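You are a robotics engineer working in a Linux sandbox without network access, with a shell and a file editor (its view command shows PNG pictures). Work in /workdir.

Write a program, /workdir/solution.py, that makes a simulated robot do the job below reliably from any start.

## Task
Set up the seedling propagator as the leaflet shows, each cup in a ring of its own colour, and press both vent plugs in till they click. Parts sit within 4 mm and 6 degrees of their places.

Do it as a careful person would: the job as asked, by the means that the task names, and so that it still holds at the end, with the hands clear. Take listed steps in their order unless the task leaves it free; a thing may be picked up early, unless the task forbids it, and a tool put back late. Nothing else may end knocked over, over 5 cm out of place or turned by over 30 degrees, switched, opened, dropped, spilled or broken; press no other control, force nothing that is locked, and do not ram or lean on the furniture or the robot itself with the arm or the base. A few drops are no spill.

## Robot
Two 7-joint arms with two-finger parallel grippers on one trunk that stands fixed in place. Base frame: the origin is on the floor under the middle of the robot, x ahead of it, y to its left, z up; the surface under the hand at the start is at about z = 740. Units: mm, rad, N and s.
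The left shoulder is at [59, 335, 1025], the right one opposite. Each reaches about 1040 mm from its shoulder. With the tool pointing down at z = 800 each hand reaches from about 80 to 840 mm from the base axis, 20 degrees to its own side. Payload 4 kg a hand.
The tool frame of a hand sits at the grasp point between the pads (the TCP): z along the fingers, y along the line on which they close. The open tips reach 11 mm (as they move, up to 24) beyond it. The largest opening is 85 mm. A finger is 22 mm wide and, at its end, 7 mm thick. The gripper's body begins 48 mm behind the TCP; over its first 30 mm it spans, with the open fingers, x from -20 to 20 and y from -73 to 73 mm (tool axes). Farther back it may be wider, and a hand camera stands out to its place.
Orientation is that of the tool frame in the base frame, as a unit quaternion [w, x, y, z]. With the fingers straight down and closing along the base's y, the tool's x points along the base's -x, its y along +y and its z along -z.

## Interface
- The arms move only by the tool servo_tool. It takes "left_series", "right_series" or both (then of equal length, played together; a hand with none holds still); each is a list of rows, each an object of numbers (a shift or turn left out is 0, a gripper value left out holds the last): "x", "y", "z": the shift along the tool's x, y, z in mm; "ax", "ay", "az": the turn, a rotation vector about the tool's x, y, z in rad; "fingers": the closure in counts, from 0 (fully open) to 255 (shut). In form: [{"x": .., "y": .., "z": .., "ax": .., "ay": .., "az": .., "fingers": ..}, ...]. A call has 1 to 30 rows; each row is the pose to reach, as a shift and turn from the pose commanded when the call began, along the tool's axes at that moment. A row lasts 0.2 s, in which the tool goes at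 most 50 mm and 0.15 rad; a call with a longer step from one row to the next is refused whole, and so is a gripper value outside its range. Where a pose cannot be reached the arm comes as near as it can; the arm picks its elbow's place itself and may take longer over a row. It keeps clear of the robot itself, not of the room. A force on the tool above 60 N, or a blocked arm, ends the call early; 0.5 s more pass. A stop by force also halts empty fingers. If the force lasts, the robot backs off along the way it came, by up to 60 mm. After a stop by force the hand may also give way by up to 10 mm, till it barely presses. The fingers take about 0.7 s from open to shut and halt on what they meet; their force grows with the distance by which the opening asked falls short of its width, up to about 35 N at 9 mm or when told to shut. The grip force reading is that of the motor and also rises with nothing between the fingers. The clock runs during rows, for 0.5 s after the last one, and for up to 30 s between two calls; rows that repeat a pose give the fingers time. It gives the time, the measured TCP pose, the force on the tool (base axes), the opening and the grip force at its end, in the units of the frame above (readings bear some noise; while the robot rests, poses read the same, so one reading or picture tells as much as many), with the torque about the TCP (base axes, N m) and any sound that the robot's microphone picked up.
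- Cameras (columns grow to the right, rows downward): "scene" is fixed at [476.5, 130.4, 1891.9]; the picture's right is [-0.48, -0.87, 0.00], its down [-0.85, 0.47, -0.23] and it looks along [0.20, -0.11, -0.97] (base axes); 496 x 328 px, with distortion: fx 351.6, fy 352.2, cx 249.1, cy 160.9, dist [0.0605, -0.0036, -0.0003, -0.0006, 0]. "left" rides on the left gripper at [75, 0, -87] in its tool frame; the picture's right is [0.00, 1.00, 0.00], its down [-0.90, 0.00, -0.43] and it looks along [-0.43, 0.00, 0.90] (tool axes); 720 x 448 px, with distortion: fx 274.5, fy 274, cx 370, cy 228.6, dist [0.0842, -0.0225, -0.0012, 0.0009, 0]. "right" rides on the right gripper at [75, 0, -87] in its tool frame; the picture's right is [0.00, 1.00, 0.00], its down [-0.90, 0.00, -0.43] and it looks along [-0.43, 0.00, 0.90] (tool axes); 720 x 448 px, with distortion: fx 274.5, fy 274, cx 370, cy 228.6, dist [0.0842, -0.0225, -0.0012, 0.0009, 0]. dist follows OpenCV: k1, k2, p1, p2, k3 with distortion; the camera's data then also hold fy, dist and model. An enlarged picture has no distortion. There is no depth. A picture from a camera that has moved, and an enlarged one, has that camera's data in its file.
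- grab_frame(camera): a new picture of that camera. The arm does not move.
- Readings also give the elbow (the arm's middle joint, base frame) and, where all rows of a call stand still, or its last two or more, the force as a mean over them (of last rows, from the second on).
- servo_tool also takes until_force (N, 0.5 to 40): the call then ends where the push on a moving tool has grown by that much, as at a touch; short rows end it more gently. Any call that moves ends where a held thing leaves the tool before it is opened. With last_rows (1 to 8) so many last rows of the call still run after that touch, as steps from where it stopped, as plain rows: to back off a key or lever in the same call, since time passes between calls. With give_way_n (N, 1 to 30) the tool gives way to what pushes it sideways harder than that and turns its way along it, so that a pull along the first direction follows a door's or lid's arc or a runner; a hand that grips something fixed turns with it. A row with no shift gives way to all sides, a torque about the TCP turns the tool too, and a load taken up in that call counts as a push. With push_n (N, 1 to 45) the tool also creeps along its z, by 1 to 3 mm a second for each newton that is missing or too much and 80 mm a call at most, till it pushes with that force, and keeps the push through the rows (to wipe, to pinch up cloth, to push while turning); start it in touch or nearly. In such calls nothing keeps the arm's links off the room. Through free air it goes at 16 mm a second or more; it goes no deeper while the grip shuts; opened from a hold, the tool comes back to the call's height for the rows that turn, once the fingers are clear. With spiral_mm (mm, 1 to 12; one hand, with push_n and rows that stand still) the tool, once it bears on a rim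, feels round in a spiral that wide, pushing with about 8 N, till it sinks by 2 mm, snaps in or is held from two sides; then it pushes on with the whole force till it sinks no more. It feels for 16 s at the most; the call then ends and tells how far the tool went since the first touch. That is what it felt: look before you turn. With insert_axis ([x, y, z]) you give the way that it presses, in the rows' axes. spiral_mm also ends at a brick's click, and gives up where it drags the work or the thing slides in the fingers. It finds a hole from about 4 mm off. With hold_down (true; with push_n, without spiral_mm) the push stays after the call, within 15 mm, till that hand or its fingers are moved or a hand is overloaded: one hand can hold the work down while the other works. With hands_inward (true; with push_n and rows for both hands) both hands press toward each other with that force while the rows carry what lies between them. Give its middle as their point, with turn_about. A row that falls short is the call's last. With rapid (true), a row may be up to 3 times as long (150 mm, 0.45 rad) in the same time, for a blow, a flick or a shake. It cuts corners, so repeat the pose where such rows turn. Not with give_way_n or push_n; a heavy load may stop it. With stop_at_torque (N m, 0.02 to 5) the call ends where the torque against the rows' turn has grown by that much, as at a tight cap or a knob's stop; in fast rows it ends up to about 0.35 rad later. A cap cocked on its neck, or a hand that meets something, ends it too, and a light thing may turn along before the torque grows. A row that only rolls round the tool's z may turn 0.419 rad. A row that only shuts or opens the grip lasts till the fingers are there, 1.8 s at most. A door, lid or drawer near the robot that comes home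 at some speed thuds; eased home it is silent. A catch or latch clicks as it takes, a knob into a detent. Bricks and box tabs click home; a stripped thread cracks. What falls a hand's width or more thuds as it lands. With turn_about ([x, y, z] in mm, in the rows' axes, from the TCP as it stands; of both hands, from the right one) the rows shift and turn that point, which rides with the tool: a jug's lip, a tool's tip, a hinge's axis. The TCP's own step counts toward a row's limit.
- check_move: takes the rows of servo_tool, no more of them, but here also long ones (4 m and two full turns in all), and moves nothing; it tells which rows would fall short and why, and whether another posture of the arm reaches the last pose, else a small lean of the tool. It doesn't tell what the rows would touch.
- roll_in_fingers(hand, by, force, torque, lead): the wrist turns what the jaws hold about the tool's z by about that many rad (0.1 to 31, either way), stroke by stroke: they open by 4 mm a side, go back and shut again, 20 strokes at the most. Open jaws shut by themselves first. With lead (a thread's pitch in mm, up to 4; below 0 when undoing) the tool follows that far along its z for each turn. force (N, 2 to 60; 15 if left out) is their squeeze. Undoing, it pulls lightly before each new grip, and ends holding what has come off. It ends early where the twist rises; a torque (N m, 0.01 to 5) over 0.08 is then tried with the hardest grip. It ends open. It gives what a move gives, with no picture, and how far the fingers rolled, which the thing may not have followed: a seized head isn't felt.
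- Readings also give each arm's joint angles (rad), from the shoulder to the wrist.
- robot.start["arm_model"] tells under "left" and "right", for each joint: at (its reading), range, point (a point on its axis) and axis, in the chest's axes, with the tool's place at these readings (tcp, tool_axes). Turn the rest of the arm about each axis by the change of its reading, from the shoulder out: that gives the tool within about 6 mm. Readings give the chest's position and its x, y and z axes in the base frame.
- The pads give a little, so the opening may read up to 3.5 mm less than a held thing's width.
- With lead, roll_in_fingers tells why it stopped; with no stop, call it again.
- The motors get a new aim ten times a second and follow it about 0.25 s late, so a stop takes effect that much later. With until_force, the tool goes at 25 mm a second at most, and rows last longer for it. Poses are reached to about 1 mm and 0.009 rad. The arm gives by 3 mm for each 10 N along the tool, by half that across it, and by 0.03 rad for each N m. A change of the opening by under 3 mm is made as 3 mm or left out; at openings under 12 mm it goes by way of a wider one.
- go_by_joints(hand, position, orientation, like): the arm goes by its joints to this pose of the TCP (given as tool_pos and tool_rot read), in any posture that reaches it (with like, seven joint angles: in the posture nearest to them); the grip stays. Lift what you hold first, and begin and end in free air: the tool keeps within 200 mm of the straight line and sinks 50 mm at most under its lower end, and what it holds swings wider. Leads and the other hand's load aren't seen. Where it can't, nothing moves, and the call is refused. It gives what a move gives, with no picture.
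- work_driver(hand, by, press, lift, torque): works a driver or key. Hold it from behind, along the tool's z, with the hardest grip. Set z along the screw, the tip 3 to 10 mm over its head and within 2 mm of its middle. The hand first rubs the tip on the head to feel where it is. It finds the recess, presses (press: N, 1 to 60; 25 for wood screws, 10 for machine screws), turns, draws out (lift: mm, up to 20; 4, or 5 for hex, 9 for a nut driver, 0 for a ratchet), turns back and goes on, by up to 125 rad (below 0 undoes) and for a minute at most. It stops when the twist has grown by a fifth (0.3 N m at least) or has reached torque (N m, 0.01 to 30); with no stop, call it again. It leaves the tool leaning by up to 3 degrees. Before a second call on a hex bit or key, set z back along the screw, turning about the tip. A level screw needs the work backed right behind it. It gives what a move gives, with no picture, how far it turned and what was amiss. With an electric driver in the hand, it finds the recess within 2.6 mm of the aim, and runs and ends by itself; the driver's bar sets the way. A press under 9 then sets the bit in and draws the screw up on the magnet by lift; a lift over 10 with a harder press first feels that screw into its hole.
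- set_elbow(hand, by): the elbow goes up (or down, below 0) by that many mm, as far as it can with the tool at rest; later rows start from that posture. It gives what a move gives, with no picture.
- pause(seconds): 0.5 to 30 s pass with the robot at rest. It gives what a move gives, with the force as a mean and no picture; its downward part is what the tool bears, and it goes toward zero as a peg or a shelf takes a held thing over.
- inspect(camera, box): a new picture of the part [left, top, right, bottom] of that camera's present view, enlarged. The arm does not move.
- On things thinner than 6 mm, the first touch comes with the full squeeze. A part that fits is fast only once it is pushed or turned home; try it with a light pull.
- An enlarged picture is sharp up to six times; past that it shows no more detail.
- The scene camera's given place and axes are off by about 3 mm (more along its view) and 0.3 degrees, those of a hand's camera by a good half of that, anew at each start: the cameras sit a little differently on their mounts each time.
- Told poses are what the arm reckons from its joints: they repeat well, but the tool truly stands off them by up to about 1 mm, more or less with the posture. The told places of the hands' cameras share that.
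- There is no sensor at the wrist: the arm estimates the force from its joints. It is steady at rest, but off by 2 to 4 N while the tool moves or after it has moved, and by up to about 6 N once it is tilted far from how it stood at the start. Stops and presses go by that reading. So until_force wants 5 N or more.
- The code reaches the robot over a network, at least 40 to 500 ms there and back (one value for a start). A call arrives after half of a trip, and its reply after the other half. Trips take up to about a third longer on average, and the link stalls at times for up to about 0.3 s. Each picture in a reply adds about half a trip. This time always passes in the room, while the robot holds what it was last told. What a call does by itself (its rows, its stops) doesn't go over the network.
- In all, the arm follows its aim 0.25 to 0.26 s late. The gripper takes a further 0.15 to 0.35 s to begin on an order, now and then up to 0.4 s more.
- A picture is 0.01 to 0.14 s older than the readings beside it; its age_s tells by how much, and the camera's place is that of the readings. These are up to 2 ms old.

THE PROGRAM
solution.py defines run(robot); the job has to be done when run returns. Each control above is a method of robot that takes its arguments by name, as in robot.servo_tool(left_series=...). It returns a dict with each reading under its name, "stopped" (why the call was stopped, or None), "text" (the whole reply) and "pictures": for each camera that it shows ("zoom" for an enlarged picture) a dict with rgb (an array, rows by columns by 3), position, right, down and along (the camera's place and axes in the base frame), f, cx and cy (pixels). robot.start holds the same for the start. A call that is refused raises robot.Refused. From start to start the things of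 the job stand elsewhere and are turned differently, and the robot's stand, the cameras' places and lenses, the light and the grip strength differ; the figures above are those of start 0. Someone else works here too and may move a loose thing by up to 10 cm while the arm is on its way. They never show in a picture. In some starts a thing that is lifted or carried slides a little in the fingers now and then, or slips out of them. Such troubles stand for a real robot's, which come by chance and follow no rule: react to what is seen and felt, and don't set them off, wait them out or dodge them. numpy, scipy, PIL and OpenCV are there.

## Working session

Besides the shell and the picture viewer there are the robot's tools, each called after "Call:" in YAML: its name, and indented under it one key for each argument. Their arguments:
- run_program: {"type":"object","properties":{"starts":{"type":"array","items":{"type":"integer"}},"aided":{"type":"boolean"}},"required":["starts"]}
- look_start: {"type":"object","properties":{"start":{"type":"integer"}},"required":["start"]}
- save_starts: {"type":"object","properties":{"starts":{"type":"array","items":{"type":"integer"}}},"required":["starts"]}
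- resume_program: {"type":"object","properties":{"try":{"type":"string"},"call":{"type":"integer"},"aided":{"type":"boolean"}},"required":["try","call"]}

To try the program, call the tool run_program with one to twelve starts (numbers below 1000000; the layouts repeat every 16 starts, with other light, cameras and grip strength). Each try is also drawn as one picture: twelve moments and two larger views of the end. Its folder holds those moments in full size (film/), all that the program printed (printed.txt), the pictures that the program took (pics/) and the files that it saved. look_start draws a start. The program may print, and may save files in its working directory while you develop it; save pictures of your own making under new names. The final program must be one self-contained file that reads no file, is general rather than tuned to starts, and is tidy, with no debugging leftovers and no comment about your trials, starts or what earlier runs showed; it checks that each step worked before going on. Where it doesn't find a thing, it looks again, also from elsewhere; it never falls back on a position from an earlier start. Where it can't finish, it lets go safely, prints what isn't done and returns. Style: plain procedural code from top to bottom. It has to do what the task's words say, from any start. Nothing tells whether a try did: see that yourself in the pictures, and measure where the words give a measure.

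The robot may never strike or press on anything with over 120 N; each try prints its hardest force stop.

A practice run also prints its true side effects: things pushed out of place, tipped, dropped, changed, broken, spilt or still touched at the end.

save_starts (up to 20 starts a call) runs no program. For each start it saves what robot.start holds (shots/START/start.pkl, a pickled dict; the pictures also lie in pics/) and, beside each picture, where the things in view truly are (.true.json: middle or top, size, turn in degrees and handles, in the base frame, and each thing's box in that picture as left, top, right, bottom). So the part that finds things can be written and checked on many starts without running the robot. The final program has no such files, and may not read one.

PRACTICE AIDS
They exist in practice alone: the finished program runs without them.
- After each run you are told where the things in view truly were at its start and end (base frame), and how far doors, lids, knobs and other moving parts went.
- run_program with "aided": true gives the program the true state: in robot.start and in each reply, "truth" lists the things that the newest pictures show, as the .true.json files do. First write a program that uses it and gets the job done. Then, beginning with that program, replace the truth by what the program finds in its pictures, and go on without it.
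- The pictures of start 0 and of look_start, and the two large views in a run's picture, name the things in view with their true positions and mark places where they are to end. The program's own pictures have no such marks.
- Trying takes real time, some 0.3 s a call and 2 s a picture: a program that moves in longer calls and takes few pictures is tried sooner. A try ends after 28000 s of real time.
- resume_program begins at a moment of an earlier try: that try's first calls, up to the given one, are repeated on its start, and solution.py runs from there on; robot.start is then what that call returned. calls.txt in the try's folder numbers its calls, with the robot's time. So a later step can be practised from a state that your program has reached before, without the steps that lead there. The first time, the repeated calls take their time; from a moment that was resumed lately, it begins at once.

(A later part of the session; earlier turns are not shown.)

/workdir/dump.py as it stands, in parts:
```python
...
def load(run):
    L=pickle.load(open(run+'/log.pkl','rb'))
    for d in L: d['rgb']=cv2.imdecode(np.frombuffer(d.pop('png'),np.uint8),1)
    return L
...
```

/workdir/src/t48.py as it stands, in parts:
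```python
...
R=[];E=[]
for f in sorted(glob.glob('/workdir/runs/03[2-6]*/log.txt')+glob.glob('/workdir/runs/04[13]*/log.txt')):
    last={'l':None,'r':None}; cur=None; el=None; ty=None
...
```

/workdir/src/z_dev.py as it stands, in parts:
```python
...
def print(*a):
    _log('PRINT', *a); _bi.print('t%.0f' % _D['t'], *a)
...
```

```bash
cd /workdir; grep -n -B14 -A6 "held thing left" runs/047_start333/log.txt | cut -c1-260 | head -40; grep -m1 STOCK runs/047_start333/log.txt | cut -c1-300
```

```text
657-  #330 pic 63 examine/examine/look
658-    fit plug 0.72 [ 586.8 -231.8    0.     0. ] err [-0.2 -0.8  0.   0. ] tilt 0
659-    fit plug 0.72 [ 586.8 -231.8    0.     0. ] err [-0.2 -0.8  0.   0. ] tilt 0
660-    EXAMINED True plug None [ 586.8 -231.8    0.     0. ] 0.99
661-  #331 655 pick/move r [579.0, -233.3, 793.2] F[1.9, 0.5, 3.1] w45.2 el[340, -374, 1335] q[-0.1, 0.7, -0.4, 2.2, -0.6, -0.4, 0.7]  [('stops so far', 1)]
662-  #332 657 pick/feel_down/feel_down/move r [578.4, -232.8, 772.2] F[0.2, 2.0, 2.1] w45.2 el[361, -381, 1313] q[-0.1, 0.8, -0.5, 2.2, -0.6, -0.5, 0.7]  [('stops so far', 1)]
663-    FELT10 short -0.3 miss [-0.7  0.4] 
664-  #333 pic 64 pick/look
665-    fit plug 0.70 [ 586.9 -231.7    0.     0. ] err [-0.1 -0.7  0.   0. ] tilt 0
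666-  #334 659 pick/fingers r [578.7, -232.9, 772.9] F[0.1, 1.9, 2.5] w25.8 el[361, -379, 1315] q[-0.1, 0.8, -0.5, 2.2, -0.6, -0.5, 0.7]  [('stops so far', 1)]
667-  #335 660 pick/move r [578.5, -233.2, 797.6] F[2.9, -0.3, 3.1] w25.8 el[336, -372, 1337] q[-0.1, 0.7, -0.4, 2.2, -0.6, -0.4, 0.7]  [('stops so far', 1)]
668-  #336 662 aim/hover/travel/move r [579.4, -232.9, 853.4] F[0.8, 0.6, 1.8] w25.8 el[278, -344, 1384] q[-0.0, 0.6, -0.3, 2.2, -0.8, -0.2, 0.8]  [('stops so far', 1)]
669-  #337 663 aim/hover/travel/move r [578.6, -233.3, 907.4] F[1.2, -0.5, 2.6] w25.8 el[218, -299, 1413] q[0.2, 0.4, 0.0, 2.1, -0.9, 0.0, 0.9]  [('stops so far', 1)]
670-SLID vent plug 664.3 tool frame [ 181.5 -247.5  143.6] world [167.  294.5 -16. ] tilt 0 at [821.0, 129.0, 874.0]
671:  #338 664 aim/hover/travel/move r [645.9, -167.0, 913.5] F[1.7, 0.6, 2.0] w0.0 el[246, -217, 1384] q[0.6, 0.5, 0.4, 1.8, -0.8, 0.2, 0.7] stopped in row 4 (right hand): the held thing left the tool; the commanded pose is now the measured one [('heard', 'th
672:PRINT Looking again, as the right hand did not get through: stopped in row 4 (right hand): the held thing left the tool; the commanded pose is now the measured one
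673-  #339 666 withdraw/fingers r [646.0, -166.9, 913.8] F[2.4, 0.8, 4.0] w8.2 el[246, -219, 1385] q[0.6, 0.5, 0.4, 1.9, -0.8, 0.2, 0.7]  [('heard', 'thud'), ('stops so far', 1)]
674-  #340 667 withdraw/move r [646.7, -166.4, 980.0] F[0.4, 0.0, 2.6] w8.2 el[207, -209, 1400] q[0.7, 0.5, 0.6, 1.8, -0.6, 0.4, 0.5]  [('stops so far', 1)]
675-  #341 670 get_ready/park/travel/move r [578.1, -287.0, 1030.4] F[1.1, -1.0, 1.3] w85.3 el[181, -244, 1419] q[0.7, 0.3, 0.8, 1.6, -0.4, 0.9, 0.4]  [('stops so far', 1)]
676-  #342 672 get_ready/park/travel/move r [499.8, -390.3, 1079.8] F[0.3, 2.1, 2.4] w85.3 el[181, -273, 1424] q[0.5, 0.3, 0.9, 1.5, -0.3, 1.4, 0.4]  [('stops so far', 1)]
677-  #343 673 get_ready/park/travel/move r [500.6, -389.3, 1079.5] F[1.6, 1.3, 1.6] w85.3 el[183, -272, 1422] q[0.5, 0.3, 0.9, 1.5, -0.3, 1.4, 0.4]  [('stops so far', 1)]
678-  #344 675 survey/travel/move l [523.3, 353.0, 1019.9] F[0.3, 3.8, 1.9] w84.7 el[143, 369, 1434] q[-0.4, 0.2, -0.4, 1.8, 0.1, 0.9, -0.0]  [('stops so far', 1)]
STOCK table [890.  65. -90.   0.] 0.00; leaflet [990. -50. -92.   0.] 0.00; base [822.5  57.5 -90.    0. ] 0.00; deck [ 880. -225.  -84.    0.] 0.78; dome [1025.   402.5 -174.     0. ] 0.97; leg [580.   -2.5   0.    0. ] 0.94; leg [742.5 297.5   0.    0. ] 0.90; leg [660.  292.5   0.    0. ] 0.89; l
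```

```bash
cd /workdir; grep -n -E "PLAN|PRINT|SLID|EXAMINED|STOCK" runs/047_start335/log.txt | cut -c1-330 | sed -n 12,70p
```

```text
294:PLAN white cup [ 657.5 -247.5    0.     0. ] -> [814.  -47.3 -89.5   9. ] effort 5.3 right [ 7.6 35. ] [-0.5 35. ] 45 0.2s
299:    EXAMINED True cup white [ 655.3 -246.2    0.     0. ] 0.98
331:PLAN red cup [ 600.  -152.5    0.     0. ] -> [812.4  19.1 -89.2   9. ] effort 9.6 left [-39.1  40. ] [-71.3  40. ] 45 0.2s
340:    EXAMINED True cup red [ 598.7 -150.4    0.     0. ] 0.97
348:SLID red seedling cup 289.7 tool frame [-2.5 -0.1  3. ] world [ 0.1  0.  -3.9] tilt 0 at [795.0, 71.0, 882.0]
371:PLAN yellow cup [ 672.5 -412.5    0.     0. ] -> [ 813.8 -111.5  -89.4    9. ] effort 9.8 right [-26.6  35. ] [65.4 35. ] 45 0.1s
378:    EXAMINED True cup yellow [ 669.7 -411.4    0.     0. ] 0.97
386:SLID yellow seedling cup 322.4 tool frame [-76.8  78.1  78.8] world [ -45.1  -66.7 -108.2] tilt 45 at [644.0, -462.0, 779.0]
388:PRINT Looking again, as the right hand did not get through: stopped in row 4 (right hand): the held thing left the tool; the commanded pose is now the measured one
409:STOCK table [840.  -42.5 -90.    0. ] 0.00; leaflet [957.5  32.5 -96.    0. ] 0.00; base [770.  -47.5 -90.    0. ] 0.00; leg [707.5  51.5 -90.    4. ] 2; leg [ 707.5 -146.5  -90.     4. ] 3; leg [832.5  51.5 -90.    4. ] 0; leg [ 832.5 -146.5  -90.     4. ] 1; deck [770.  -47.5 -90.   38. ] 0; white cup [812.  -47.5 -90.    
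410:PLAN yellow cup [ 640.  -467.5    0.     0. ] -> [ 812.  -113.5  -90.     9. ] effort 12.4 right [-101.7   35. ] [65.3 35. ] 45 0.1s
417:    EXAMINED True cup yellow [ 639.5 -472.6    0.     0. ] 0.68
424:PRINT Looking again, as the cup was not gripped
449:STOCK table [840.  -37.5 -90.    0. ] 0.00; leaflet [962.5  45.  -96.    0. ] 0.00; base [770.  -47.5 -90.    0. ] 0.00; leg [707.5  51.5 -90.    4. ] 2; leg [ 707.5 -146.5  -90.     4. ] 3; leg [832.5  51.5 -90.    4. ] 0; leg [ 832.5 -146.5  -90.     4. ] 1; deck [770.  -47.5 -90.   38. ] 0; white cup [812.  -47.5 -90.    
450:PLAN yellow cup [ 637.5 -467.5    0.     0. ] -> [ 812.  -113.5  -90.     9. ] effort 13.9 right [-91.7  35. ] [65.3 35. ] 45 0.1s
457:    EXAMINED True cup yellow [ 636.2 -473.3    0.     0. ] 0.67
464:PRINT Looking again, as the cup was not gripped
487:STOCK table [840.  -37.5 -90.    0. ] 0.00; leaflet [957.5  30.  -96.    0. ] 0.00; base [770.  -47.5 -90.    0. ] 0.00; leg [707.5  51.5 -90.    4. ] 2; leg [ 707.5 -146.5  -90.     4. ] 3; leg [832.5  51.5 -90.    4. ] 0; leg [ 832.5 -146.5  -90.     4. ] 1; deck [770.  -47.5 -90.   38. ] 0; white cup [812.  -47.5 -90.    
488:PLAN yellow cup [ 632.5 -472.5    0.     0. ] -> [ 812.  -113.5  -90.     9. ] effort 15.9 right [-92.3  35. ] [65.3 35. ] 45 0.1s
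489:PLAN white cup [ 630.  -507.5    0.     0. ] -> [728.  -47.5 -90.    9. ] effort 8.5 right [-95.3  30. ] [21.5 30. ] 45 0.1s
496:    EXAMINED True cup white [ 627.2 -504.5    0.     0. ] 0.80
529:PLAN yellow cup [ 632.5 -472.5    0.     0. ] -> [ 814.2 -112.3  -89.3    9. ] effort 9.1 right [-12.3  35. ] [65.3 35. ] 45 0.1s
534:    EXAMINED False fallen cup None [ 670.  -472.5  282.     0. ] 0.97
535:PLAN fallen cup [ 670.  -472.5  282.     0. ] -> [ 810.  -397.5    0.     0. ] effort 8.6 right [-78. -10.] [-4.4 67. ] 45 0.3s
540:    EXAMINED True fallen cup None [ 670.  -467.5  276.     0. ] 0.79
546:SLID yellow seedling cup 560.3 tool frame [ 40.8 -10.7 114.5] world [  16.2  -27.6 -117.7] tilt 90 at [678.0, -514.0, 764.0]
548:PRINT Looking again, as the right hand did not get through: stopped in row 5 (right hand): the held thing left the tool; the commanded pose is now the measured one
571:STOCK table [840.  -37.5 -90.    0. ] 0.00; leaflet [957.5  30.  -96.    0. ] 0.00; base [770.  -47.5 -90.    0. ] 0.00; leg [707.5  51.5 -90.    4. ] 2; leg [ 707.5 -146.5  -90.     4. ] 3; leg [832.5  51.5 -90.    4. ] 0; leg [ 832.5 -146.5  -90.     4. ] 1; deck [770.  -47.5 -90.   38. ] 0; white cup [812.  -47.5 -90.    
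572:PLAN fallen cup [ 680.  -512.5  285.     0. ] -> [630.  232.5  80.    0. ] effort 5.1 right [-75.  35.] [80. 35.] 45 16.7s
576:    EXAMINED True fallen cup None [ 675.  -502.5  276.     0. ] 0.96
611:STOCK table [840.  -37.5 -90.    0. ] 0.00; leaflet [957.5  32.5 -96.    0. ] 0.00; base [770.  -47.5 -90.    0. ] 0.00; leg [707.5  51.5 -90.    4. ] 2; leg [ 707.5 -146.5  -90.     4. ] 3; leg [832.5  51.5 -90.    4. ] 0; leg [ 832.5 -146.5  -90.     4. ] 1; deck [770.  -47.5 -90.   38. ] 0; white cup [812.  -47.5 -90.    
612:PLAN fallen cup [630. 235.  75.   0.] -> [630.  382.5   0.    0. ] effort 2.6 left [ 75. -20.] [ 4.3 57. ] 45 0.6s
617:    EXAMINED True fallen cup None [630.  227.5  84.    0. ] 0.76
623:SLID yellow seedling cup 724.0 tool frame [-0.1 -0.2  1. ] world [ 0.5  0.4 -0.8] tilt 14 at [624.0, 428.0, 896.0]
625:SLID yellow seedling cup 726.0 tool frame [ 0.5 -0.2  0.1] world [0.4 0.2 0.4] tilt 5 at [631.0, 382.0, 813.0]
648:STOCK table [840.  -42.5 -90.    0. ] 0.00; leaflet [957.5  32.5 -96.    0. ] 0.00; base [770.  -47.5 -90.    0. ] 0.00; leg [707.5  51.5 -90.    4. ] 2; leg [ 707.5 -146.5  -90.     4. ] 3; leg [832.5  51.5 -90.    4. ] 0; leg [ 832.5 -146.5  -90.     4. ] 1; deck [770.  -47.5 -90.   38. ] 0; white cup [812.  -47.5 -90.    
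649:PLAN yellow cup [610. -40.   0.   0.] -> [ 812.  -113.5  -90.     9. ] effort 8.6 right [25.8 35. ] [65.3 35. ] 45 0.2s
654:    EXAMINED True cup yellow [610.3 -40.3   0.    0. ] 0.98
685:PLAN yellow cup [632.5 382.5   0.    0. ] -> [729.7  18.1 -89.5   9. ] effort 5.0 left [ 4.3 35. ] [-43.5  35. ] 45 0.1s
694:    EXAMINED True cup yellow [633.4 382.5   0.    0. ] 0.97
724:PLAN red cup [ 532.5 -347.5    0.     0. ] -> [ 730.2 -113.   -89.3    9. ] effort 6.5 right [-1.3 30. ] [46.9 30. ] 45 0.1s
731:    EXAMINED True cup red [ 533.8 -345.9    0.     0. ] 0.96
740:SLID red seedling cup 866.7 tool frame [-1.5  0.8  3.7] world [ 0.9 -0.4 -3.9] tilt 0 at [642.0, -224.0, 884.0]
764:PLAN dome [817.5 302.5 -90.    0. ] -> [771.7 -47.4 -89.1  18. ] effort 2.2 left [ 0. 40.] [ 0.9 40. ] 60 0.0s
780:    EXAMINED True dome None [817.7 303.9 -89.9   0. ] 0.94
814:PLAN plug [540. 255.   0.   0.] -> [772.4  28.8 -90.  125. ] effort 1.7 left [-8.4 35. ] [-21.6  35. ] 26 0.2s
819:    EXAMINED True plug None [539.3 253.7   0.    0. ] 0.92
858:PLAN plug [ 597.5 -217.5    0.     0. ] -> [ 770.8 -120.9  -90.6  125. ] effort 1.6 right [11.1 35. ] [15.5 35. ] 26 0.2s
866:    EXAMINED True plug None [ 596.5 -217.8    0.     0. ] 0.99
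909:PRINT The propagator is set up.
910:PRINT calls 519 elbow-wall 266 lens {'l': 1.002, 'r': 0.999} cpu 206
```

View /workdir/runs/047_start333/film.png

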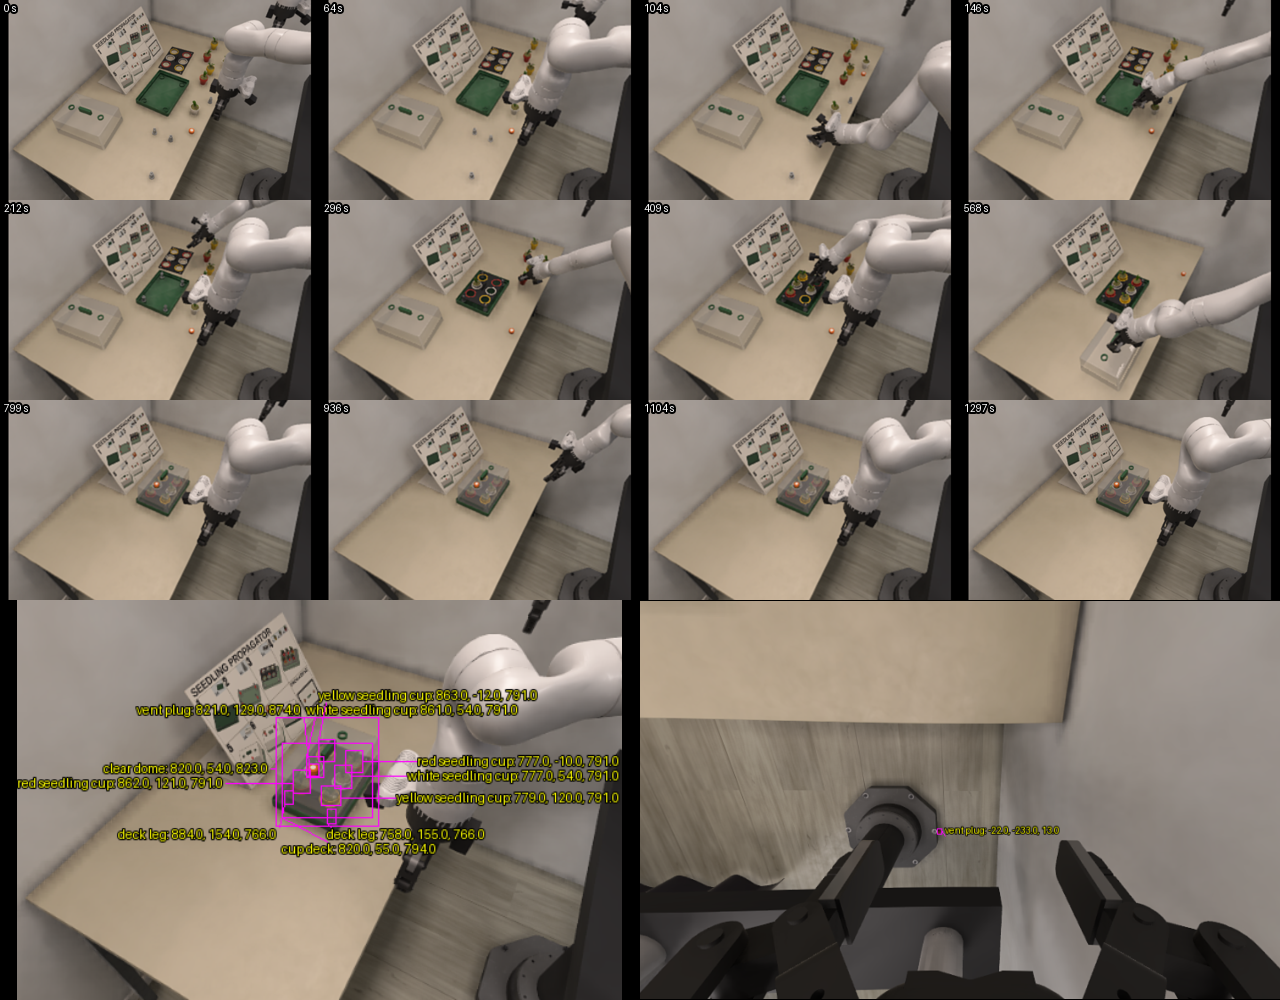

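```bash
cd /workdir; for f in $(grep -l "held thing left\|slipped out" runs/0[2-4]*/printed.txt); do d=$(dirname $f); if [ -f $d/log.txt ]; then echo "$d: $(grep -B3 -m3 '#.*held thing left' $d/log.txt | grep SLID | sed -E 's/tool frame.*tilt/tilt/' | cut -c1-90 | tr '\n' '|') $(grep -E 'Not done|set up' $d/printed.txt | cut -c1-50)"; else echo "$d: (no log) $(grep -c 'held thing left' $f) $(tail -1 $f | cut -c1-50)"; fi; done | cut -c1-260 | head -60; ls -d runs/0[2-4]* | wc -l
```

```text
runs/020_start55:  
runs/021_start60: (no log) 1 The propagator is set up.
runs/022_start66: SLID vent plug 658.2 tilt 0 at [569.0, -21.0, 749.0]| 
runs/022_start76: SLID white seedling cup 355.9 tilt 54 at [682.0, -200.0, 799.0]| t597 Not done: 3 cup(s) not fitted, 1 dome(s) not 
runs/022_start79: SLID deck leg 165.3 tilt 0 at [711.0, 55.0, 766.0]| t349 Not done: 1 leg(s) not fitted, 1 deck(s) not 
runs/025_start111:  t924 Not done: 6 cup(s) not fitted, 1 dome(s) not 
runs/026_start140: SLID deck leg 143.7 tilt 0 at [599.0, 127.0, 763.0]| t900 The propagator is set up.
runs/032_start127: SLID red seedling cup 324.7 tilt 0 at [731.0, 22.0, 791.0]|SLID red seedling cup 400.6 tilt 11 at [727.0, 20.0, 796.0]|SLID white seedling cup 528.8 tilt 0 at [655.0, -245.0, 782.0]| t1146 The propagator is set up.
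runs/032_start230: SLID yellow seedling cup 370.5 tilt 77 at [568.0, -351.0, 764.0]| t839 Not done: 1 dome(s) not fitted, 2 plug(s) not
runs/032_start231: SLID clear dome 696.7 tilt 0 at [965.0, 331.0, 806.0]| t896 The propagator is set up.
runs/032_start262:  t962 Not done: 1 dome(s) not fitted, 2 plug(s) not
runs/033_start230: SLID red seedling cup 380.3 tilt 0 at [717.0, -332.0, 782.0]| t866 The propagator is set up.
runs/036_start152: SLID deck leg 160.3 tilt 97 at [612.0, 229.0, 749.0]| t2088 The propagator is set up.
runs/036_start156:  t765 The propagator is set up.
runs/037_start1001: (no log) 1 The propagator is set up.
runs/037_start1005: (no log) 1 The propagator is set up.
runs/042_start1008: (no log) 1 The propagator is set up.
runs/042_start1009: (no log) 1 The propagator is set up.
runs/043_start1009: SLID red seedling cup 442.5 tilt 77 at [680.0, -358.0, 764.0]| t714 The propagator is set up.
runs/043_start1015: SLID deck leg 351.0 tilt 87 at [695.0, -14.0, 752.0]| t1162 Not done: 2 leg(s) not fitted, 1 deck(s) not
runs/047_start333: SLID vent plug 664.3 tilt 0 at [821.0, 129.0, 874.0]| t1297 Not done: 1 plug(s) not fitted
runs/047_start335: SLID yellow seedling cup 322.4 tilt 45 at [644.0, -462.0, 779.0]|SLID yellow seedling cup 560.3 tilt 90 at [678.0, -514.0, 764.0]| t1017 The propagator is set up.
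120
```

```bash
cd /workdir; cat src/x_drop.py | head -60; cat src/x_mid.py; grep -l "plug" runs/*/log.txt | wc -l; grep -h "SLID vent plug" runs/*/log.txt | cut -c1-200 | head -30
```

```text
def _run(robot):
    S.update(robot=robot, now=robot.start, things=[], tint={}, load=None, heard='', wary=True)
    for hand in SIDE: unfold(hand)
    survey(0)
    S['rings'] = 'white red yellow white yellow red'.split()
    todo = things('leg')[:3] + things('cup')[:5] + things('plug')
    for thing in todo:
        try:
            kind = thing['kind']; goal = slot_pose(kind, 0); goal[3] = max(goal[3], 9)
            plan = plans(kind, thing['pose'], goal, GRIPS[kind], blocks(thing))[0]; hand = plan['hand']; _D['kind'] = kind
            make_room(hand); pick(thing, plan)
            a = stance(hand); d = (goal[:2] - a[:2]); d = d / np.linalg.norm(d)
            top = shifted(a, 80); move(hand, top)
            p, R = tool(hand); S['load'] = None
            rows = [dict(zip('xyz', (R.T @ np.r_[d * s, 0]).tolist()), fingers=0) for s in (2, 15, 35, 55, 75, 75)]
            servo(hand, rows); move(hand, shifted(stance(hand), 40))
            S['now'] = robot.pause(seconds=3)
            S['things'] = [t for t in S['things'] if t is not thing]
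        except (Mishap, robot.Refused, IndexError) as why:
            print('skip', why); S['load'] = None; withdraw()
    global take_stock
    seen = {}
    def take_stock(pics):
        for d in _LOG[-6:]:
            for t in d['truth']: seen[t['name'], tuple(t['centre'])] = t
    survey(0); seen.clear(); survey(1)
    odd = [t for t in seen.values() if t['tilt'] > 5 and t['name'] != 'leaflet']
    print([(t['name'][:1] + t['name'][-3:], [int(v) for v in t['centre']], t['tilt']) for t in odd])
    for t in odd:
        if t['centre'][2] < 700: continue
        pose = np.r_[t['centre'][:2], 0, 0]
        hand = 'left' if pose[1] > 0 else 'right'
        for az, tilt in ((0, 45), (-50 * SIDE[hand], 30), (-60 * SIDE[hand], -20)):
            st = shifted(grip_station(pose, az, tilt, dict(width=45, low=12, behind=0)), 115, 30)
            if np.linalg.norm(arm(hand, st)) > REACH: continue
            try:
                make_room(hand); travel(hand, st); _D['kind'] = 'close %d %d' % tuple(t['centre'][:2]); look(hand)
            except (Mishap, robot.Refused) as why: print('noview', why)

def unfold(hand): S['now'] = S['robot'].pause(seconds=0.5)
_advance = advance
def advance(kind):
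    if kind == STOP_AT: raise _Stop('reached ' + kind)
    return _advance(kind)
STOP_AT = 'deck'
_ts2 = take_stock
def take_stock(pics):
    _ts2(pics)
    if S['surveys'] == 1:
        for t in things('leg'):
            for k in range(4):
                if t['pose'][3] == 4 and apart(t['pose'], slot_pose('leg', k)) < 6: t['slot'] = k
_roll = roll_clear
def roll_clear(thing, plan):
    f = lambda: [(t['centre'], t['tilt']) for t in _D['truth'] if t['tilt'] > 30]
    a = f(); _roll(thing, plan); print('ROLLED', a, f(), plan['way'], plan['hand'], plan['take'][3:])
135
SLID vent plug 587.7 tool frame [-0.2  0.1 -0.6] world [-0.5  0.   0.4] tilt 5 at [734.0, 93.0, 905.0]
SLID vent plug 688.7 tool frame [ 1.7  0.1 -2.2] world [ 0.1 -0.2  2.7] tilt 0 at [772.0, 32.0, 875.0]
SLID vent plug 709.7 tool frame [-1.8 -0.1  2.5] world [ 0.   0.1 -3.1] tilt 0 at [772.0, 32.0, 875.0]
SLID vent plug 711.9 tool frame [ 1.8  0.1 -2.8] world [-0.2 -0.   3.3] tilt 0 at [772.0, 32.0, 875.0]
SLID vent plug 737.5 tool frame [ 0.5  0.9 -2.8] world [-1.5 -0.4  2.6] tilt 0 at [770.0, 32.0, 875.0]
SLID vent plug 783.5 tool frame [ 0.8  1.8 -2.7] world [-1.5 -1.3  2.6] tilt 0 at [771.0, 31.0, 875.0]
SLID vent plug 875.1 tool frame [ 2.6 -0.3 -2.2] world [0.8 0.5 3.4] tilt 0 at [772.0, -117.0, 875.0]
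SLID vent plug 899.1 tool frame [-2.7  0.1  2.1] world [-0.9 -0.3 -3.3] tilt 0 at [773.0, -118.0, 875.0]
SLID vent plug 901.4 tool frame [ 2.7  0.2 -2. ] world [1.1 0.1 3.2] tilt 0 at [773.0, -118.0, 875.0]
SLID vent plug 925.5 tool frame [-1.5  0.1  2.4] world [ 0.1 -0.  -2.8] tilt 0 at [772.0, -118.0, 875.0]
SLID vent plug 927.7 tool frame [ 0.3  0.5 -3.4] world [-1.5 -0.9  2.9] tilt 0 at [772.0, -118.0, 875.0]
SLID vent plug 944.8 tool frame [-0.5  0.4  2.6] world [ 1.2 -0.1 -2.4] tilt 0 at [773.0, -118.0, 875.0]
SLID vent plug 952.1 tool frame [-2.3  1.   2.4] world [-0.2 -1.1 -3.3] tilt 0 at [773.0, -118.0, 875.0]
SLID vent plug 954.3 tool frame [ 2.7 -0.3 -3.1] world [0.4 0.4 4.1] tilt 0 at [773.0, -118.0, 875.0]
SLID vent plug 675.2 tool frame [-0.2  0.6  2.5] world [ 1.  -1.  -2.2] tilt 0 at [771.0, 29.0, 875.0]
SLID vent plug 677.3 tool frame [ 0.8 -0.3 -2.4] world [-0.5  0.5  2.4] tilt 0 at [771.0, 29.0, 875.0]
SLID vent plug 701.9 tool frame [ 1.7 -1.1 -1.6] world [0.8 0.9 2.3] tilt 0 at [771.0, 30.0, 875.0]
SLID vent plug 727.9 tool frame [-1.9  0.2  2.5] world [-0.2 -0.1 -3.1] tilt 0 at [771.0, 29.0, 875.0]
SLID vent plug 730.0 tool frame [ 1.6  1.3 -3. ] world [-0.8 -1.1  3.4] tilt 0 at [771.0, 29.0, 875.0]
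SLID vent plug 749.5 tool frame [-0.6  0.7  2.4] world [ 0.6 -1.  -2.3] tilt 0 at [772.0, 29.0, 875.0]
SLID vent plug 859.7 tool frame [ 1.5  0.1 -2.7] world [-0.3 -0.2  3.1] tilt 0 at [772.0, -121.0, 875.0]
SLID vent plug 906.6 tool frame [21.  -9.3 21.7] world [26.  16.9 -5.9] tilt 1 at [796.0, -104.0, 872.0]
SLID vent plug 658.2 tool frame [-87.6 207.8 127.5] world [ -46.  -202.1 -155.3] tilt 0 at [569.0, -21.0, 749.0]
SLID vent plug 696.6 tool frame [ 2.5  0.4 -1.5] world [ 0.7 -0.7  2.8] tilt 0 at [822.0, -21.0, 875.0]
SLID vent plug 721.7 tool frame [-2.3 -0.   1.5] world [-0.7  0.3 -2.6] tilt 0 at [822.0, -21.0, 875.0]
SLID vent plug 751.0 tool frame [ 1.  -0.8 -3.4] world [-1.   1.3  3.3] tilt 0 at [821.0, -20.0, 875.0]
SLID vent plug 779.0 tool frame [-2.   0.6  2.8] world [ 0.  -0.7 -3.4] tilt 0 at [821.0, -21.0, 875.0]
SLID vent plug 781.2 tool frame [ 2.2  0.2 -2.8] world [-0.2 -0.1  3.6] tilt 0 at [821.0, -21.0, 875.0]
SLID vent plug 795.9 tool frame [-0.6  0.1  0.3] world [-0.2  0.  -0.6] tilt 4 at [821.0, -22.0, 875.0]
SLID vent plug 797.1 tool frame [ 0.2  0.4 -1. ] world [-0.6 -0.2  0.9] tilt 0 at [820.0, -22.0, 875.0]
```

```bash
cd /workdir; grep -l "noview\|\[('" runs/*/printed.txt | head -20; for f in $(grep -l "\[('" runs/*/printed.txt | head -14); do echo $f; grep "\[('" $f | cut -c1-420; done; tail -5 runs/022_start66/printed.txt | cut -c1-250; ls runs/022_start66 runs/047_start333
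```

```text
runs/005_start0/printed.txt
runs/007_start0/printed.txt
runs/009_start0/printed.txt
runs/011_start3/printed.txt
runs/012_start3/printed.txt
runs/017_start47/printed.txt
runs/018_start47/printed.txt
runs/019_start48/printed.txt
runs/020_start51/printed.txt
runs/020_start52/printed.txt
runs/020_start53/printed.txt
runs/020_start55/printed.txt
runs/020_start57/printed.txt
runs/020_start58/printed.txt
runs/005_start0/printed.txt
t 30.3 right [466.3, -149.2, 810.3] F [0.3, -2.1, -2.6] w 85.3 g 0.0 stop None [('right hand out of reach, approached as far as the arm can', 'row 2 (row 2: joint 4, 6 at its end (1 is at the shoulder); short by 32.0 mm and 0.0 rad)')]
t 33.0 right [466.9, -150.3, 812.8] F [-0.4, -2.3, -2.7] w 85.3 g 0.2 stop None [('right hand out of reach, approached as far as the arm can', 'row 1 (row 1: joint 4, 6 at its end (1 is at the shoulder); short by 31.0 mm and 0.122 rad)')]
t 46.6 left [493.7, 189.0, 929.2] F [0.9, 3.0, -0.9] w 85.3 g 0.0 stop None [('left hand out of reach, approached as far as the arm can', 'row 1 (row 1: joint 4 at its end (1 is at the shoulder); short by 10.0 mm and 0.017 rad)')]
runs/007_start0/printed.txt
  70 set l err[0.1, -0.5, 6.0] F[0.6, 2.4, -0.5] w14.7 g35 q6 0.37 stopped in row 7 (left hand): the force on the tool changed by as much as was asked; the commanded pose now lies on the row's line, as far along as the tool got [('stopped in row 7 (left hand)', "the force on the tool changed by as much as was asked; the commanded pose now lies on the row's line, as far along as the tool got")]
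  144 set l err[0.8, -0.8, 6.2] F[-0.3, 0.8, -0.8] w14.7 g35 q6 0.06 stopped in row 7 (left hand): the force on the tool changed by as much as was asked; the commanded pose now lies on the row's line, as far along as the tool got [('stopped in row 7 (left hand)', "the force on the tool changed by as much as was asked; the commanded pose now lies on the row's line, as far along as the tool got")]
  176 set l err[0.4, -0.2, 11.4] F[0.1, 2.0, -1.5] w14.7 g35 q6 0.34 stopped in row 6 (left hand): the force on the tool changed by as much as was asked; the commanded pose now lies on the row's line, as far along as the tool got [('stopped in row 6 (left hand)', "the force on the tool changed by as much as was asked; the commanded pose now lies on the row's line, as far along as the tool got")]
runs/009_start0/printed.txt
524.4 [766.4, 31.9, 898.1] [0.8, 1.4, -0.6] 25.6 stopped in row 7 (left hand): the force on the tool changed by as much as was asked; the commanded pose now lies on the row's line, as far along as the tool got [('arm_model', {'left': {'at': [-0.15865, 0.57194, -0.784, 1.47009, 0.41155, 1.26903, 2.47313], 'range': [[-3.05433, 3.05433], [-2.19911, 2.19911], [-3.05433, 3.05433], [0.03491, 2.53073], [-3.05433, 3.05433], 
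[('clear dome', [774.0, -46.0, 823.0], [758.0, 889.0], 0, {}), ('vent plug', [774.0, 28.0, 875.0], [865.0, 884.0], 0, {}), ('vent plug', [570.0, 104.0, 749.0], [740.0, 759.0], 0, {})]
[('clear dome', [774.0, -46.0, 823.0], [758.0, 889.0], 0, {}), ('vent plug', [775.0, 28.0, 875.0], [865.0, 884.0], 1, {}), ('vent plug', [570.0, 104.0, 749.0], [740.0, 759.0], 0, {})]
534.2 [768.2, 31.4, 896.6] [-6.5, 6.0, 21.6] 25.6 None [('heard', 'snap')]
[('clear dome', [776.0, -47.0, 823.0], [758.0, 889.0], 0, {}), ('vent plug', [776.0, 28.0, 873.0], [864.0, 883.0], 0, {}), ('vent plug', [570.0, 104.0, 749.0], [740.0, 759.0], 0, {})]
[('clear dome', [777.0, -48.0, 823.0], [758.0, 889.0], 0, {}), ('vent plug', [777.0, 27.0, 873.0], [864.0, 883.0], 0, {}), ('vent plug', [570.0, 104.0, 749.0], [740.0, 759.0], 0, {})]
[('clear dome', [777.0, -48.0, 823.0], [758.0, 889.0], 0, {}), ('vent plug', [777.0, 27.0, 873.0], [864.0, 883.0], 0, {}), ('vent plug', [570.0, 104.0, 749.0], [740.0, 759.0], 0, {})]
runs/011_start3/printed.txt
start 476.2 [765.8, 79.2, 911.0] [-0.6, -0.7, 3.0] 25.7 None  [('dom', [773, 2, 823], 0), ('plu', [772, 75, 888], 1), ('bas', [772, 3, 755], 0)]
set 478.0 [765.8, 79.6, 899.4] [1.9, -0.2, 0.3] 25.7 None stopped in row 5 (left hand): the force on the tool changed  [('cup', [812, -65, 796], 6), ('cup', [728, 68, 795], 9), ('dom', [773, 0, 823], 0), ('plu', [772, 75, 876], 1), ('bas', [772, 1, 755], 0)]
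open 479.5 [765.9, 79.7, 899.6] [1.0, -0.1, 0.1] 33.5 None  [('leg', [835, -97, 767], 3), ('cup', [814, 65, 801], 10), ('cup', [813, 2, 801], 6), ('cup', [813, -63, 794], 4), ('cup', [731, 3, 793], 3), ('cup', [732, -63, 793], 4), ('dom', [769, 0, 823], 0), ('plu', [769, 75, 875], 0), ('bas', [771, 1, 755], 0)]
up 481.4 [766.3, 79.5, 969.7] [-1.5, -0.3, -0.2] 33.5 None  [('dom', [769, 2, 823], 0), ('plu', [768, 77, 875], 0), ('bas', [771, 1, 755], 0)]
shut 483.1 [766.2, 79.5, 969.6] [-1.5, -0.3, -0.2] 0.0 None  [('dom', [769, 2, 823], 0), ('plu', [768, 77, 875], 0), ('bas', [771, 1, 755], 0)]
runs/012_start3/printed.txt
start 476.2 [765.8, 79.2, 911.0] [-0.6, -0.7, 3.0] 25.7 None  [('dom', [773, 2, 823], 0), ('plu', [772, 75, 888], 1), ('bas', [772, 3, 755], 0)]
set 478.2 [765.8, 79.4, 901.3] [0.5, 1.3, 0.5] 25.7 None  [('dom', [773, 2, 823], 0), ('plu', [773, 75, 878], 1), ('bas', [772, 3, 755], 0)]
open 479.8 [765.9, 79.4, 901.5] [0.6, 1.3, 0.5] 33.5 None  [('dom', [773, 2, 823], 0), ('plu', [773, 77, 875], 0), ('bas', [772, 3, 755], 0)]
up 481.6 [765.6, 79.5, 971.4] [-1.4, 0.4, -0.6] 33.5 None  [('dom', [773, 2, 823], 0), ('plu', [773, 77, 875], 0), ('bas', [772, 3, 755], 0)]
shut 483.3 [765.5, 79.5, 971.0] [-1.3, 0.4, -0.5] 0.0 None  [('dom', [773, 2, 823], 0), ('plu', [773, 77, 875], 0), ('bas', [772, 3, 755], 0)]
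over 485.0 [768.7, 78.7, 915.1] [-0.3, 0.6, 0.7] 0.0 None  [('dom', [773, 2, 823], 0), ('plu', [773, 77, 875], 0), ('bas', [772, 3, 755], 0)]
touch 486.9 [769.7, 78.3, 910.2] [-0.1, 0.2, 0.6] 0.0 None stopped in row 4 (left hand): the force on the tool changed  [('dom', [774, 1, 823], 0), ('plu', [774, 76, 875], 0), ('bas', [772, 3, 755], 0)]
push15 489.8 [770.2, 78.2, 909.8] [-4.5, 2.7, 15.2] 0.0 None  [('dom', [774, 1, 823], 0), ('plu', [774, 76, 875], 1), ('bas', [773, 3, 755], 0)]
push30 492.6 [770.9, 78.0, 908.7] [-9.7, 4.6, 29.9] 0.0 snap  [('dom', [775, 1, 823], 0), ('plu', [775, 76, 873], 1), ('bas', [773, 2, 755], 0)]
push45 496.0 [774.2, 76.7, 909.0] [-2.4, 2.7, 2.8] 0.0 None stopped in row 10 (left hand): the arm was blocked; the comm [('dom', [778, 0, 823], 0), ('plu', [779, 75, 874], 0), ('bas', [776, 1, 755], 0)]
up 498.0 [774.8, 77.0, 947.2] [0.0, 0.5, -1.4] 0.0 None  [('dom', [778, 0, 823], 0), ('plu', [779, 75, 874], 0), ('bas', [776, 1, 755], 0)]
runs/017_start47/printed.txt
[('red', [731.0, -110.0, 791.0], -168.0, 0), ('whi', [730.0, -44.0, 791.0], -129.0, 0), ('yel', [815.0, -110.0, 791.0], 95.0, 0), ('yel', [731.0, 22.0, 791.0], -98.0, 0), ('whi', [815.0, -45.0, 791.0], -56.0, 0), ('red', [777.0, 47.0, 806.0], -101.0, 74), ('cle', [773.0, -44.0, 824.0], -90.0, 0)]
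[('red', [731.0, -110.0, 791.0], -168.0, 0), ('whi', [730.0, -44.0, 791.0], -129.0, 0), ('yel', [815.0, -110.0, 791.0], 95.0, 0), ('yel', [731.0, 22.0, 791.0], -98.0, 0), ('whi', [815.0, -45.0, 791.0], -56.0, 0), ('red', [777.0, 47.0, 806.0], -101.0, 74), ('cle', [773.0, -44.0, 824.0], -90.0, 0)]
runs/018_start47/printed.txt
[('red', [731.0, -110.0, 791.0], -168.0, 0), ('whi', [730.0, -44.0, 791.0], -129.0, 0), ('yel', [815.0, -110.0, 791.0], 95.0, 0), ('yel', [731.0, 22.0, 791.0], -98.0, 0), ('whi', [815.0, -45.0, 791.0], -56.0, 0), ('red', [777.0, 47.0, 806.0], -101.0, 74), ('cle', [773.0, -44.0, 841.0], -90.0, 0)]
[('red', [731.0, -110.0, 791.0], -168.0, 0), ('whi', [730.0, -44.0, 791.0], -129.0, 0), ('yel', [815.0, -110.0, 791.0], 95.0, 0), ('yel', [731.0, 22.0, 791.0], -98.0, 0), ('whi', [815.0, -45.0, 791.0], -56.0, 0), ('red', [777.0, 47.0, 806.0], -101.0, 74), ('cle', [773.0, -44.0, 841.0], -90.0, 0)]
runs/019_start48/printed.txt
[('red', [818.0, 19.0, 792.0], -116.0, 0), ('whi', [819.0, -46.0, 791.0], -45.0, 0), ('yel', [822.0, -113.0, 791.0], -9.0, 0), ('yel', [733.0, 15.0, 792.0], 27.0, 0), ('whi', [735.0, -50.0, 791.0], 100.0, 0), ('red', [788.0, -142.0, 807.0], 26.0, 77), ('cle', [777.0, -48.0, 823.0], -87.0, 0)]
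[('red', [814.0, 21.0, 791.0], -116.0, 0), ('whi', [819.0, -46.0, 791.0], -45.0, 0), ('yel', [822.0, -113.0, 791.0], -9.0, 0), ('yel', [732.0, 16.0, 791.0], 30.0, 0), ('whi', [735.0, -50.0, 791.0], 100.0, 0), ('red', [788.0, -142.0, 807.0], 27.0, 77), ('cle', [777.0, -48.0, 823.0], -87.0, 0)]
runs/020_start51/printed.txt
t283 [('dleg', [582, 170, 749], 97), ('dleg', [583, 453, 749], 97), ('dleg', [626, 366, 749], 97), ('rcup', [643, 31, 764], 77), ('wcup', [409, -571, 24], 77), ('ycup', [576, -459, 764], 77), ('wcup', [535, -148, 764], 77), ('rcup', [567, -279, 764], 77), ('vlug', [415, 33, 9], 180)]
runs/020_start52/printed.txt
t294 [('dleg', [558, -149, 749], 97), ('dleg', [674, 6, 749], 97), ('dleg', [651, 47, 749], 97), ('rcup', [737, -423, 764], 77), ('wcup', [688, -349, 763], 77), ('ycup', [705, -162, 764], 77), ('wcup', [599, -196, 764], 77), ('rcup', [640, -314, 764], 77), ('vlug', [356, -165, 13], 90), ('vlug', [624, 336, 753], 90)]
runs/020_start53/printed.txt
t306 [('dleg', [578, -20, 749], 97), ('dleg', [569, 414, 749], 97), ('dleg', [606, 302, 749], 97), ('wcup', [716, -227, 764], 77), ('ycup', [126, -233, 23], 77), ('ycup', [685, -348, 764], 77), ('wcup', [53, -597, 24], 77), ('rcup', [-76, -261, 24], 77), ('vlug', [558, -33, 753], 90)]
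runs/020_start55/printed.txt
t270 [('dleg', [689, 208, 749], 97), ('dleg', [596, -104, 749], 97), ('dleg', [572, 214, 749], 97), ('wcup', [688, -150, 764], 77), ('ycup', [648, -431, 764], 77), ('wcup', [727, -373, 764], 77), ('rcup', [778, -340, 764], 77), ('vlug', [829, 144, 749], 180)]
runs/020_start57/printed.txt
t274 [('dleg', [656, 126, 749], 97), ('dleg', [660, 362, 749], 97), ('dleg', [455, -576, 9], 97), ('rcup', [832, -330, 767], 71), ('wcup', [673, 84, 764], 77), ('ycup', [628, -304, 764], 77), ('wcup', [211, 218, 24], 77)]
runs/020_start58/printed.txt
t298 [('dleg', [700, 275, 749], 97), ('dleg', [542, 498, 749], 97), ('dleg', [610, 259, 749], 97), ('rcup', [630, -174, 764], 77), ('wcup', [545, 31, 764], 77), ('ycup', [803, -506, 764], 77), ('wcup', [633, 147, 763], 77), ('rcup', [538, -274, 763], 77), ('vlug', [126, -519, 13], 90)]
    ~~~~~^^^^^^^^^^^^^^^^^^^^^
  File "solution.py", line 1137, in lower
    _note('plug end %s off %s short %.1f moved %s z %s tilt %s' % (end, off, short, t1[0][:2] - t0[0][:2], t1[0][3], t1[1]), before)
                                                                                    ~~^^^
TypeError: 'NoneType' object is not subscriptable
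runs/022_start66:
calls.txt
film
film.png
log.pkl
log.txt
pics
printed.txt
solution.py

runs/047_start333:
calls.txt
film
film.png
log.pkl
log.txt
pics
printed.txt
solution.py
```

```bash
cd /workdir; for d in 021_start60 037_start1001 037_start1005 042_start1008 042_start1009 036_start156; do echo $d; cut -c1-200 runs/$d/printed.txt | head -8; done; cat shots/*/pics/*scene.true.json 2>/dev/null | head -c 600; python3 - <<'E'
import pickle,glob
L=pickle.load(open('/workdir/runs/047_start333/log.pkl','rb'))
for t in L[63]['truth']:
    if 'plug' in t['name']: print(t)
E
```

```text
021_start60
Looking again, as the left hand did not get through: stopped in row 3 (left hand): the held thing left the tool; the commanded pose is now the measured one
The propagator is set up.
037_start1001
Looking again, as the right hand did not get through: stopped in row 3 (right hand): the held thing left the tool; the commanded pose is now the measured one
The propagator is set up.
037_start1005
Looking again, as the right hand did not get through: stopped in row 4 (right hand): the held thing left the tool; the commanded pose is now the measured one
The propagator is set up.
042_start1008
Looking again, as the left hand did not get through: stopped in row 3 (left hand): the held thing left the tool; the commanded pose is now the measured one
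The propagator is set up.
042_start1009
Looking again, as the deck is not between the fingers
Looking again, as the left hand did not get through: stopped in row 6 (left hand): the held thing left the tool; the commanded pose is now the measured one
Looking again, as the right hand did not get through: stopped in row 12 (right hand): the arm was blocked (upper arm on something outside); the commanded pose is now the measured one
Looking again, as the right hand did not get through: stopped in row 12 (right hand): the arm was blocked (upper arm on something outside); the commanded pose is now the measured one
Looking again, as the right hand did not get through: stopped in row 13 (right hand): the arm was blocked (upper arm on something outside); the commanded pose is now the measured one
The propagator is set up.
036_start156
t466 MESS cup
t491 Looking again, as a cup is out of its place
t587 Looking again, as the left hand did not get through: stopped in row 3 (left hand): the held thing left the tool; the commanded pose is now the measured one
t658 MESS dome [3. 0. 0.]
t765 The propagator is set up.
t765 calls 395 elbow-wall 168 lens {'l': 1.004, 'r': 0.996} cpu 108
{"time_s": 0.0, "things": [{"name": "deck leg", "centre": [535.0, -5.0, 762.0], "size": [22.0, 22.0, 45.0], "yaw": -88.0, "tilt": 0, "foot_top_z": [740.0, 785.0], "box": [273, 202, 280, 209]}, {"name": "deck leg", "centre": [555.0, 201.0, 762.0], "size": [22.0, 22.0, 45.0], "yaw": -133.0, "tilt": 0, "foot_top_z": [740.0, 785.0]}, {"name": "deck leg", "centre": [564.0, 299.0, 762.0], "size": [22.0, 22.0, 45.0], "yaw": -104.0, "tilt": 0, "foot_top_z": [740.0, 785.0]}, {"name": "deck leg", "centre": [572.0, 421.0, 762.0], "size": [22.0, 22.0, 45.0], "yaw": -180.0, "tilt": 0, "foot_top_z": [740.0,{'name': 'vent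 plug', 'centre': [587.0, -231.0, 749.0], 'size': [26.0, 26.0, 19.0], 'yaw': 126.0, 'tilt': 0, 'foot_top_z': [740.0, 759.0]}
{'name': 'vent plug', 'centre': [821.0, 129.0, 874.0], 'size': [26.0, 26.0, 19.0], 'yaw': 34.0, 'tilt': 0, 'foot_top_z': [864.0, 883.0]}
```

```bash
cd /workdir; sed -i "s#glob.glob('/workdir/runs/03\[2-6\]\*/log.txt')+glob.glob('/workdir/runs/04\[13\]\*/log.txt')#glob.glob('/workdir/runs/'+__import__('sys').argv[1]+'*/log.txt')#" src/t48.py; timeout 100 python3 src/t48.py 047 | cut -c1-200; grep -c "set_elbow\|unwind l\|unwind r" runs/047*/log.txt
```

```text
154
q3 max pct [0.6   1.    1.2   1.294 1.4  ] start [0.4 0.7 0.9 1.2]
q5 max pct [0.5   1.    1.741 2.441 2.8  ] start [0.2   0.5   0.7   0.941]
q7 max pct [0.8   1.37  1.841 2.1   2.3  ] start [0.4  0.84 1.   1.2 ]
047_start335 356 l fallen cup  [ 1.3 -0.5  1.5  0.6] [ 1.1 -1.2  1.7 -0.8] [1.2 2.8 2.1] 2.6 left [ 75. -20.] [ 4.3 57. ] 45 0.6s
047_start327 20 r leg  [-0.4  0.6  0.8 -1. ] [-0.5  2.4  0.5 -2.3] [0.6 2.6 2.3] 6.7 right [40.7 50. ] [41.2 50. ] 15 0.2s
047_start323 266 l plug  [-0.6  0.9  1.  -1.1] [-0.5  1.9  0.3 -1.9] [0.9 2.3 2.1] 1.7 left [-20.5  35. ] [-18.2  35. ] 26 0.2s
047_start329 318 l plug  [-0.6  1.1  1.  -1.1] [-0.6  1.5  0.3 -1.4] [0.9 2.1 1.9] 1.7 left [-28.2  35. ] [-17.  35.] 26 0.2s
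047_start333 261 l dome  [-0.5  0.1  1.4  0. ] [ 0.   0.4  0.1 -0.5] [0.8 0.4 1.9] 8.1 left [ 6. 60.] [90.1 60. ] 12 3.0s
047_start326 20 r leg  [ 0.3  0.3  0.7 -0.7] [ 0.4  0.4 -0.3 -0.6] [0.4 1.8 1.4] 6.5 right [45.5 50. ] [48.9 50. ] 15 0.2s
047_start326 282 l dome  [ 1.  -0.3  1.4  0.4] [ 0.8 -0.7  0.7  0.2] [0.8 0.9 1.8] 3.1 left [ 3. 40.] [-60.6  40. ] 12 3.3s
047_start329 20 r leg  [ 0.2  0.3  0.7 -0.7] [ 0.5  0.5 -0.4 -0.8] [0.5 1.7 1.8] 6.9 right [41.3 55. ] [46.3 55. ] 15 0.1s
047_start331 20 r leg  [ 0.   0.4  0.7 -0.9] [ 0.6  0.7 -0.4 -0.9] [0.6 1.7 1.5] 6.3 right [36.4 50. ] [52.1 50. ] 15 0.2s
047_start335 201 r yellow cup  [ 0.4  0.2  0.7 -0.7] [ 0.8 -0.1  1.3 -1.7] [0.8 0.2 1.7] 12.4 right [-101.7   35. ] [65.3 35. ] 45 0.1s
047_start321 175 l red cup  [ 1.  -0.3  1.4  0.4] [ 0.5 -0.8  0.5  0.4] [0.6 0.9 1.6] 11.8 left [-36.9  45. ] [-71.1  45. ] 45 0.1s
047_start327 307 l plug  [ 0.4 -0.1  1.4  0.2] [-0.4 -0.7  0.3  1.4] [0.6 0.7 1.5] 3.5 left [-46.9  40. ] [-23.  40.] 26 0.2s
1.75 2.4 unwinds 0.0 worst rest 2.8 2.3
1.3 1.6 unwinds 0.0 worst rest 2.8 2.3
1.1 1.4 unwinds 0.03 worst rest 2.8 2.3
0.9 1.2 unwinds 0.08 worst rest 2.8 2.3

78.0 78.0 047_start333 169 pick/fingers 12.8 right [-8.3 40. ] [30.5 40. ] 45 0.1s
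78.0 128.0 047_start333 167 pick/feel_down/feel_down/move 12.8 right [-8.3 40. ] [30.5 40. ] 45 0.1s
99.0 78.0 047_start333 170 pick/move 12.8 right [-8.3 40. ] [30.5 40. ] 45 0.1s
128.0 169.0 047_start333 193 pick/feel_down/feel_down/move 5.0 right [ 3.6 35. ] [26.6 35. ] 45 0.1s
128.0 171.0 047_start333 166 pick/move 12.8 right [-8.3 40. ] [30.5 40. ] 45 0.1s
129.0 128.0 047_start333 195 pick/fingers 5.0 right [ 3.6 35. ] [26.6 35. ] 45 0.1s
145.0 129.0 047_start333 196 pick/move 5.0 right [ 3.6 35. ] [26.6 35. ] 45 0.1s
157.0 99.0 047_start333 171 aim/hover/travel/move 12.8 right [-8.3 40. ] [30.5 40. ] 45 0.1s
157.0 157.0 047_start333 172 aim/hover/travel 12.8 right [-8.3 40. ] [30.5 40. ] 45 0.1s
159.0 166.0 047_start333 332 pick/feel_down/feel_down/move 1.8 right [10.1 35. ] [21.1 35. ] 26 0.2s
runs/047_start321/log.txt:0
runs/047_start322/log.txt:0
runs/047_start323/log.txt:0
runs/047_start324/log.txt:0
runs/047_start326/log.txt:2
runs/047_start327/log.txt:1
runs/047_start329/log.txt:1
runs/047_start331/log.txt:1
runs/047_start333/log.txt:1
runs/047_start335/log.txt:2
```

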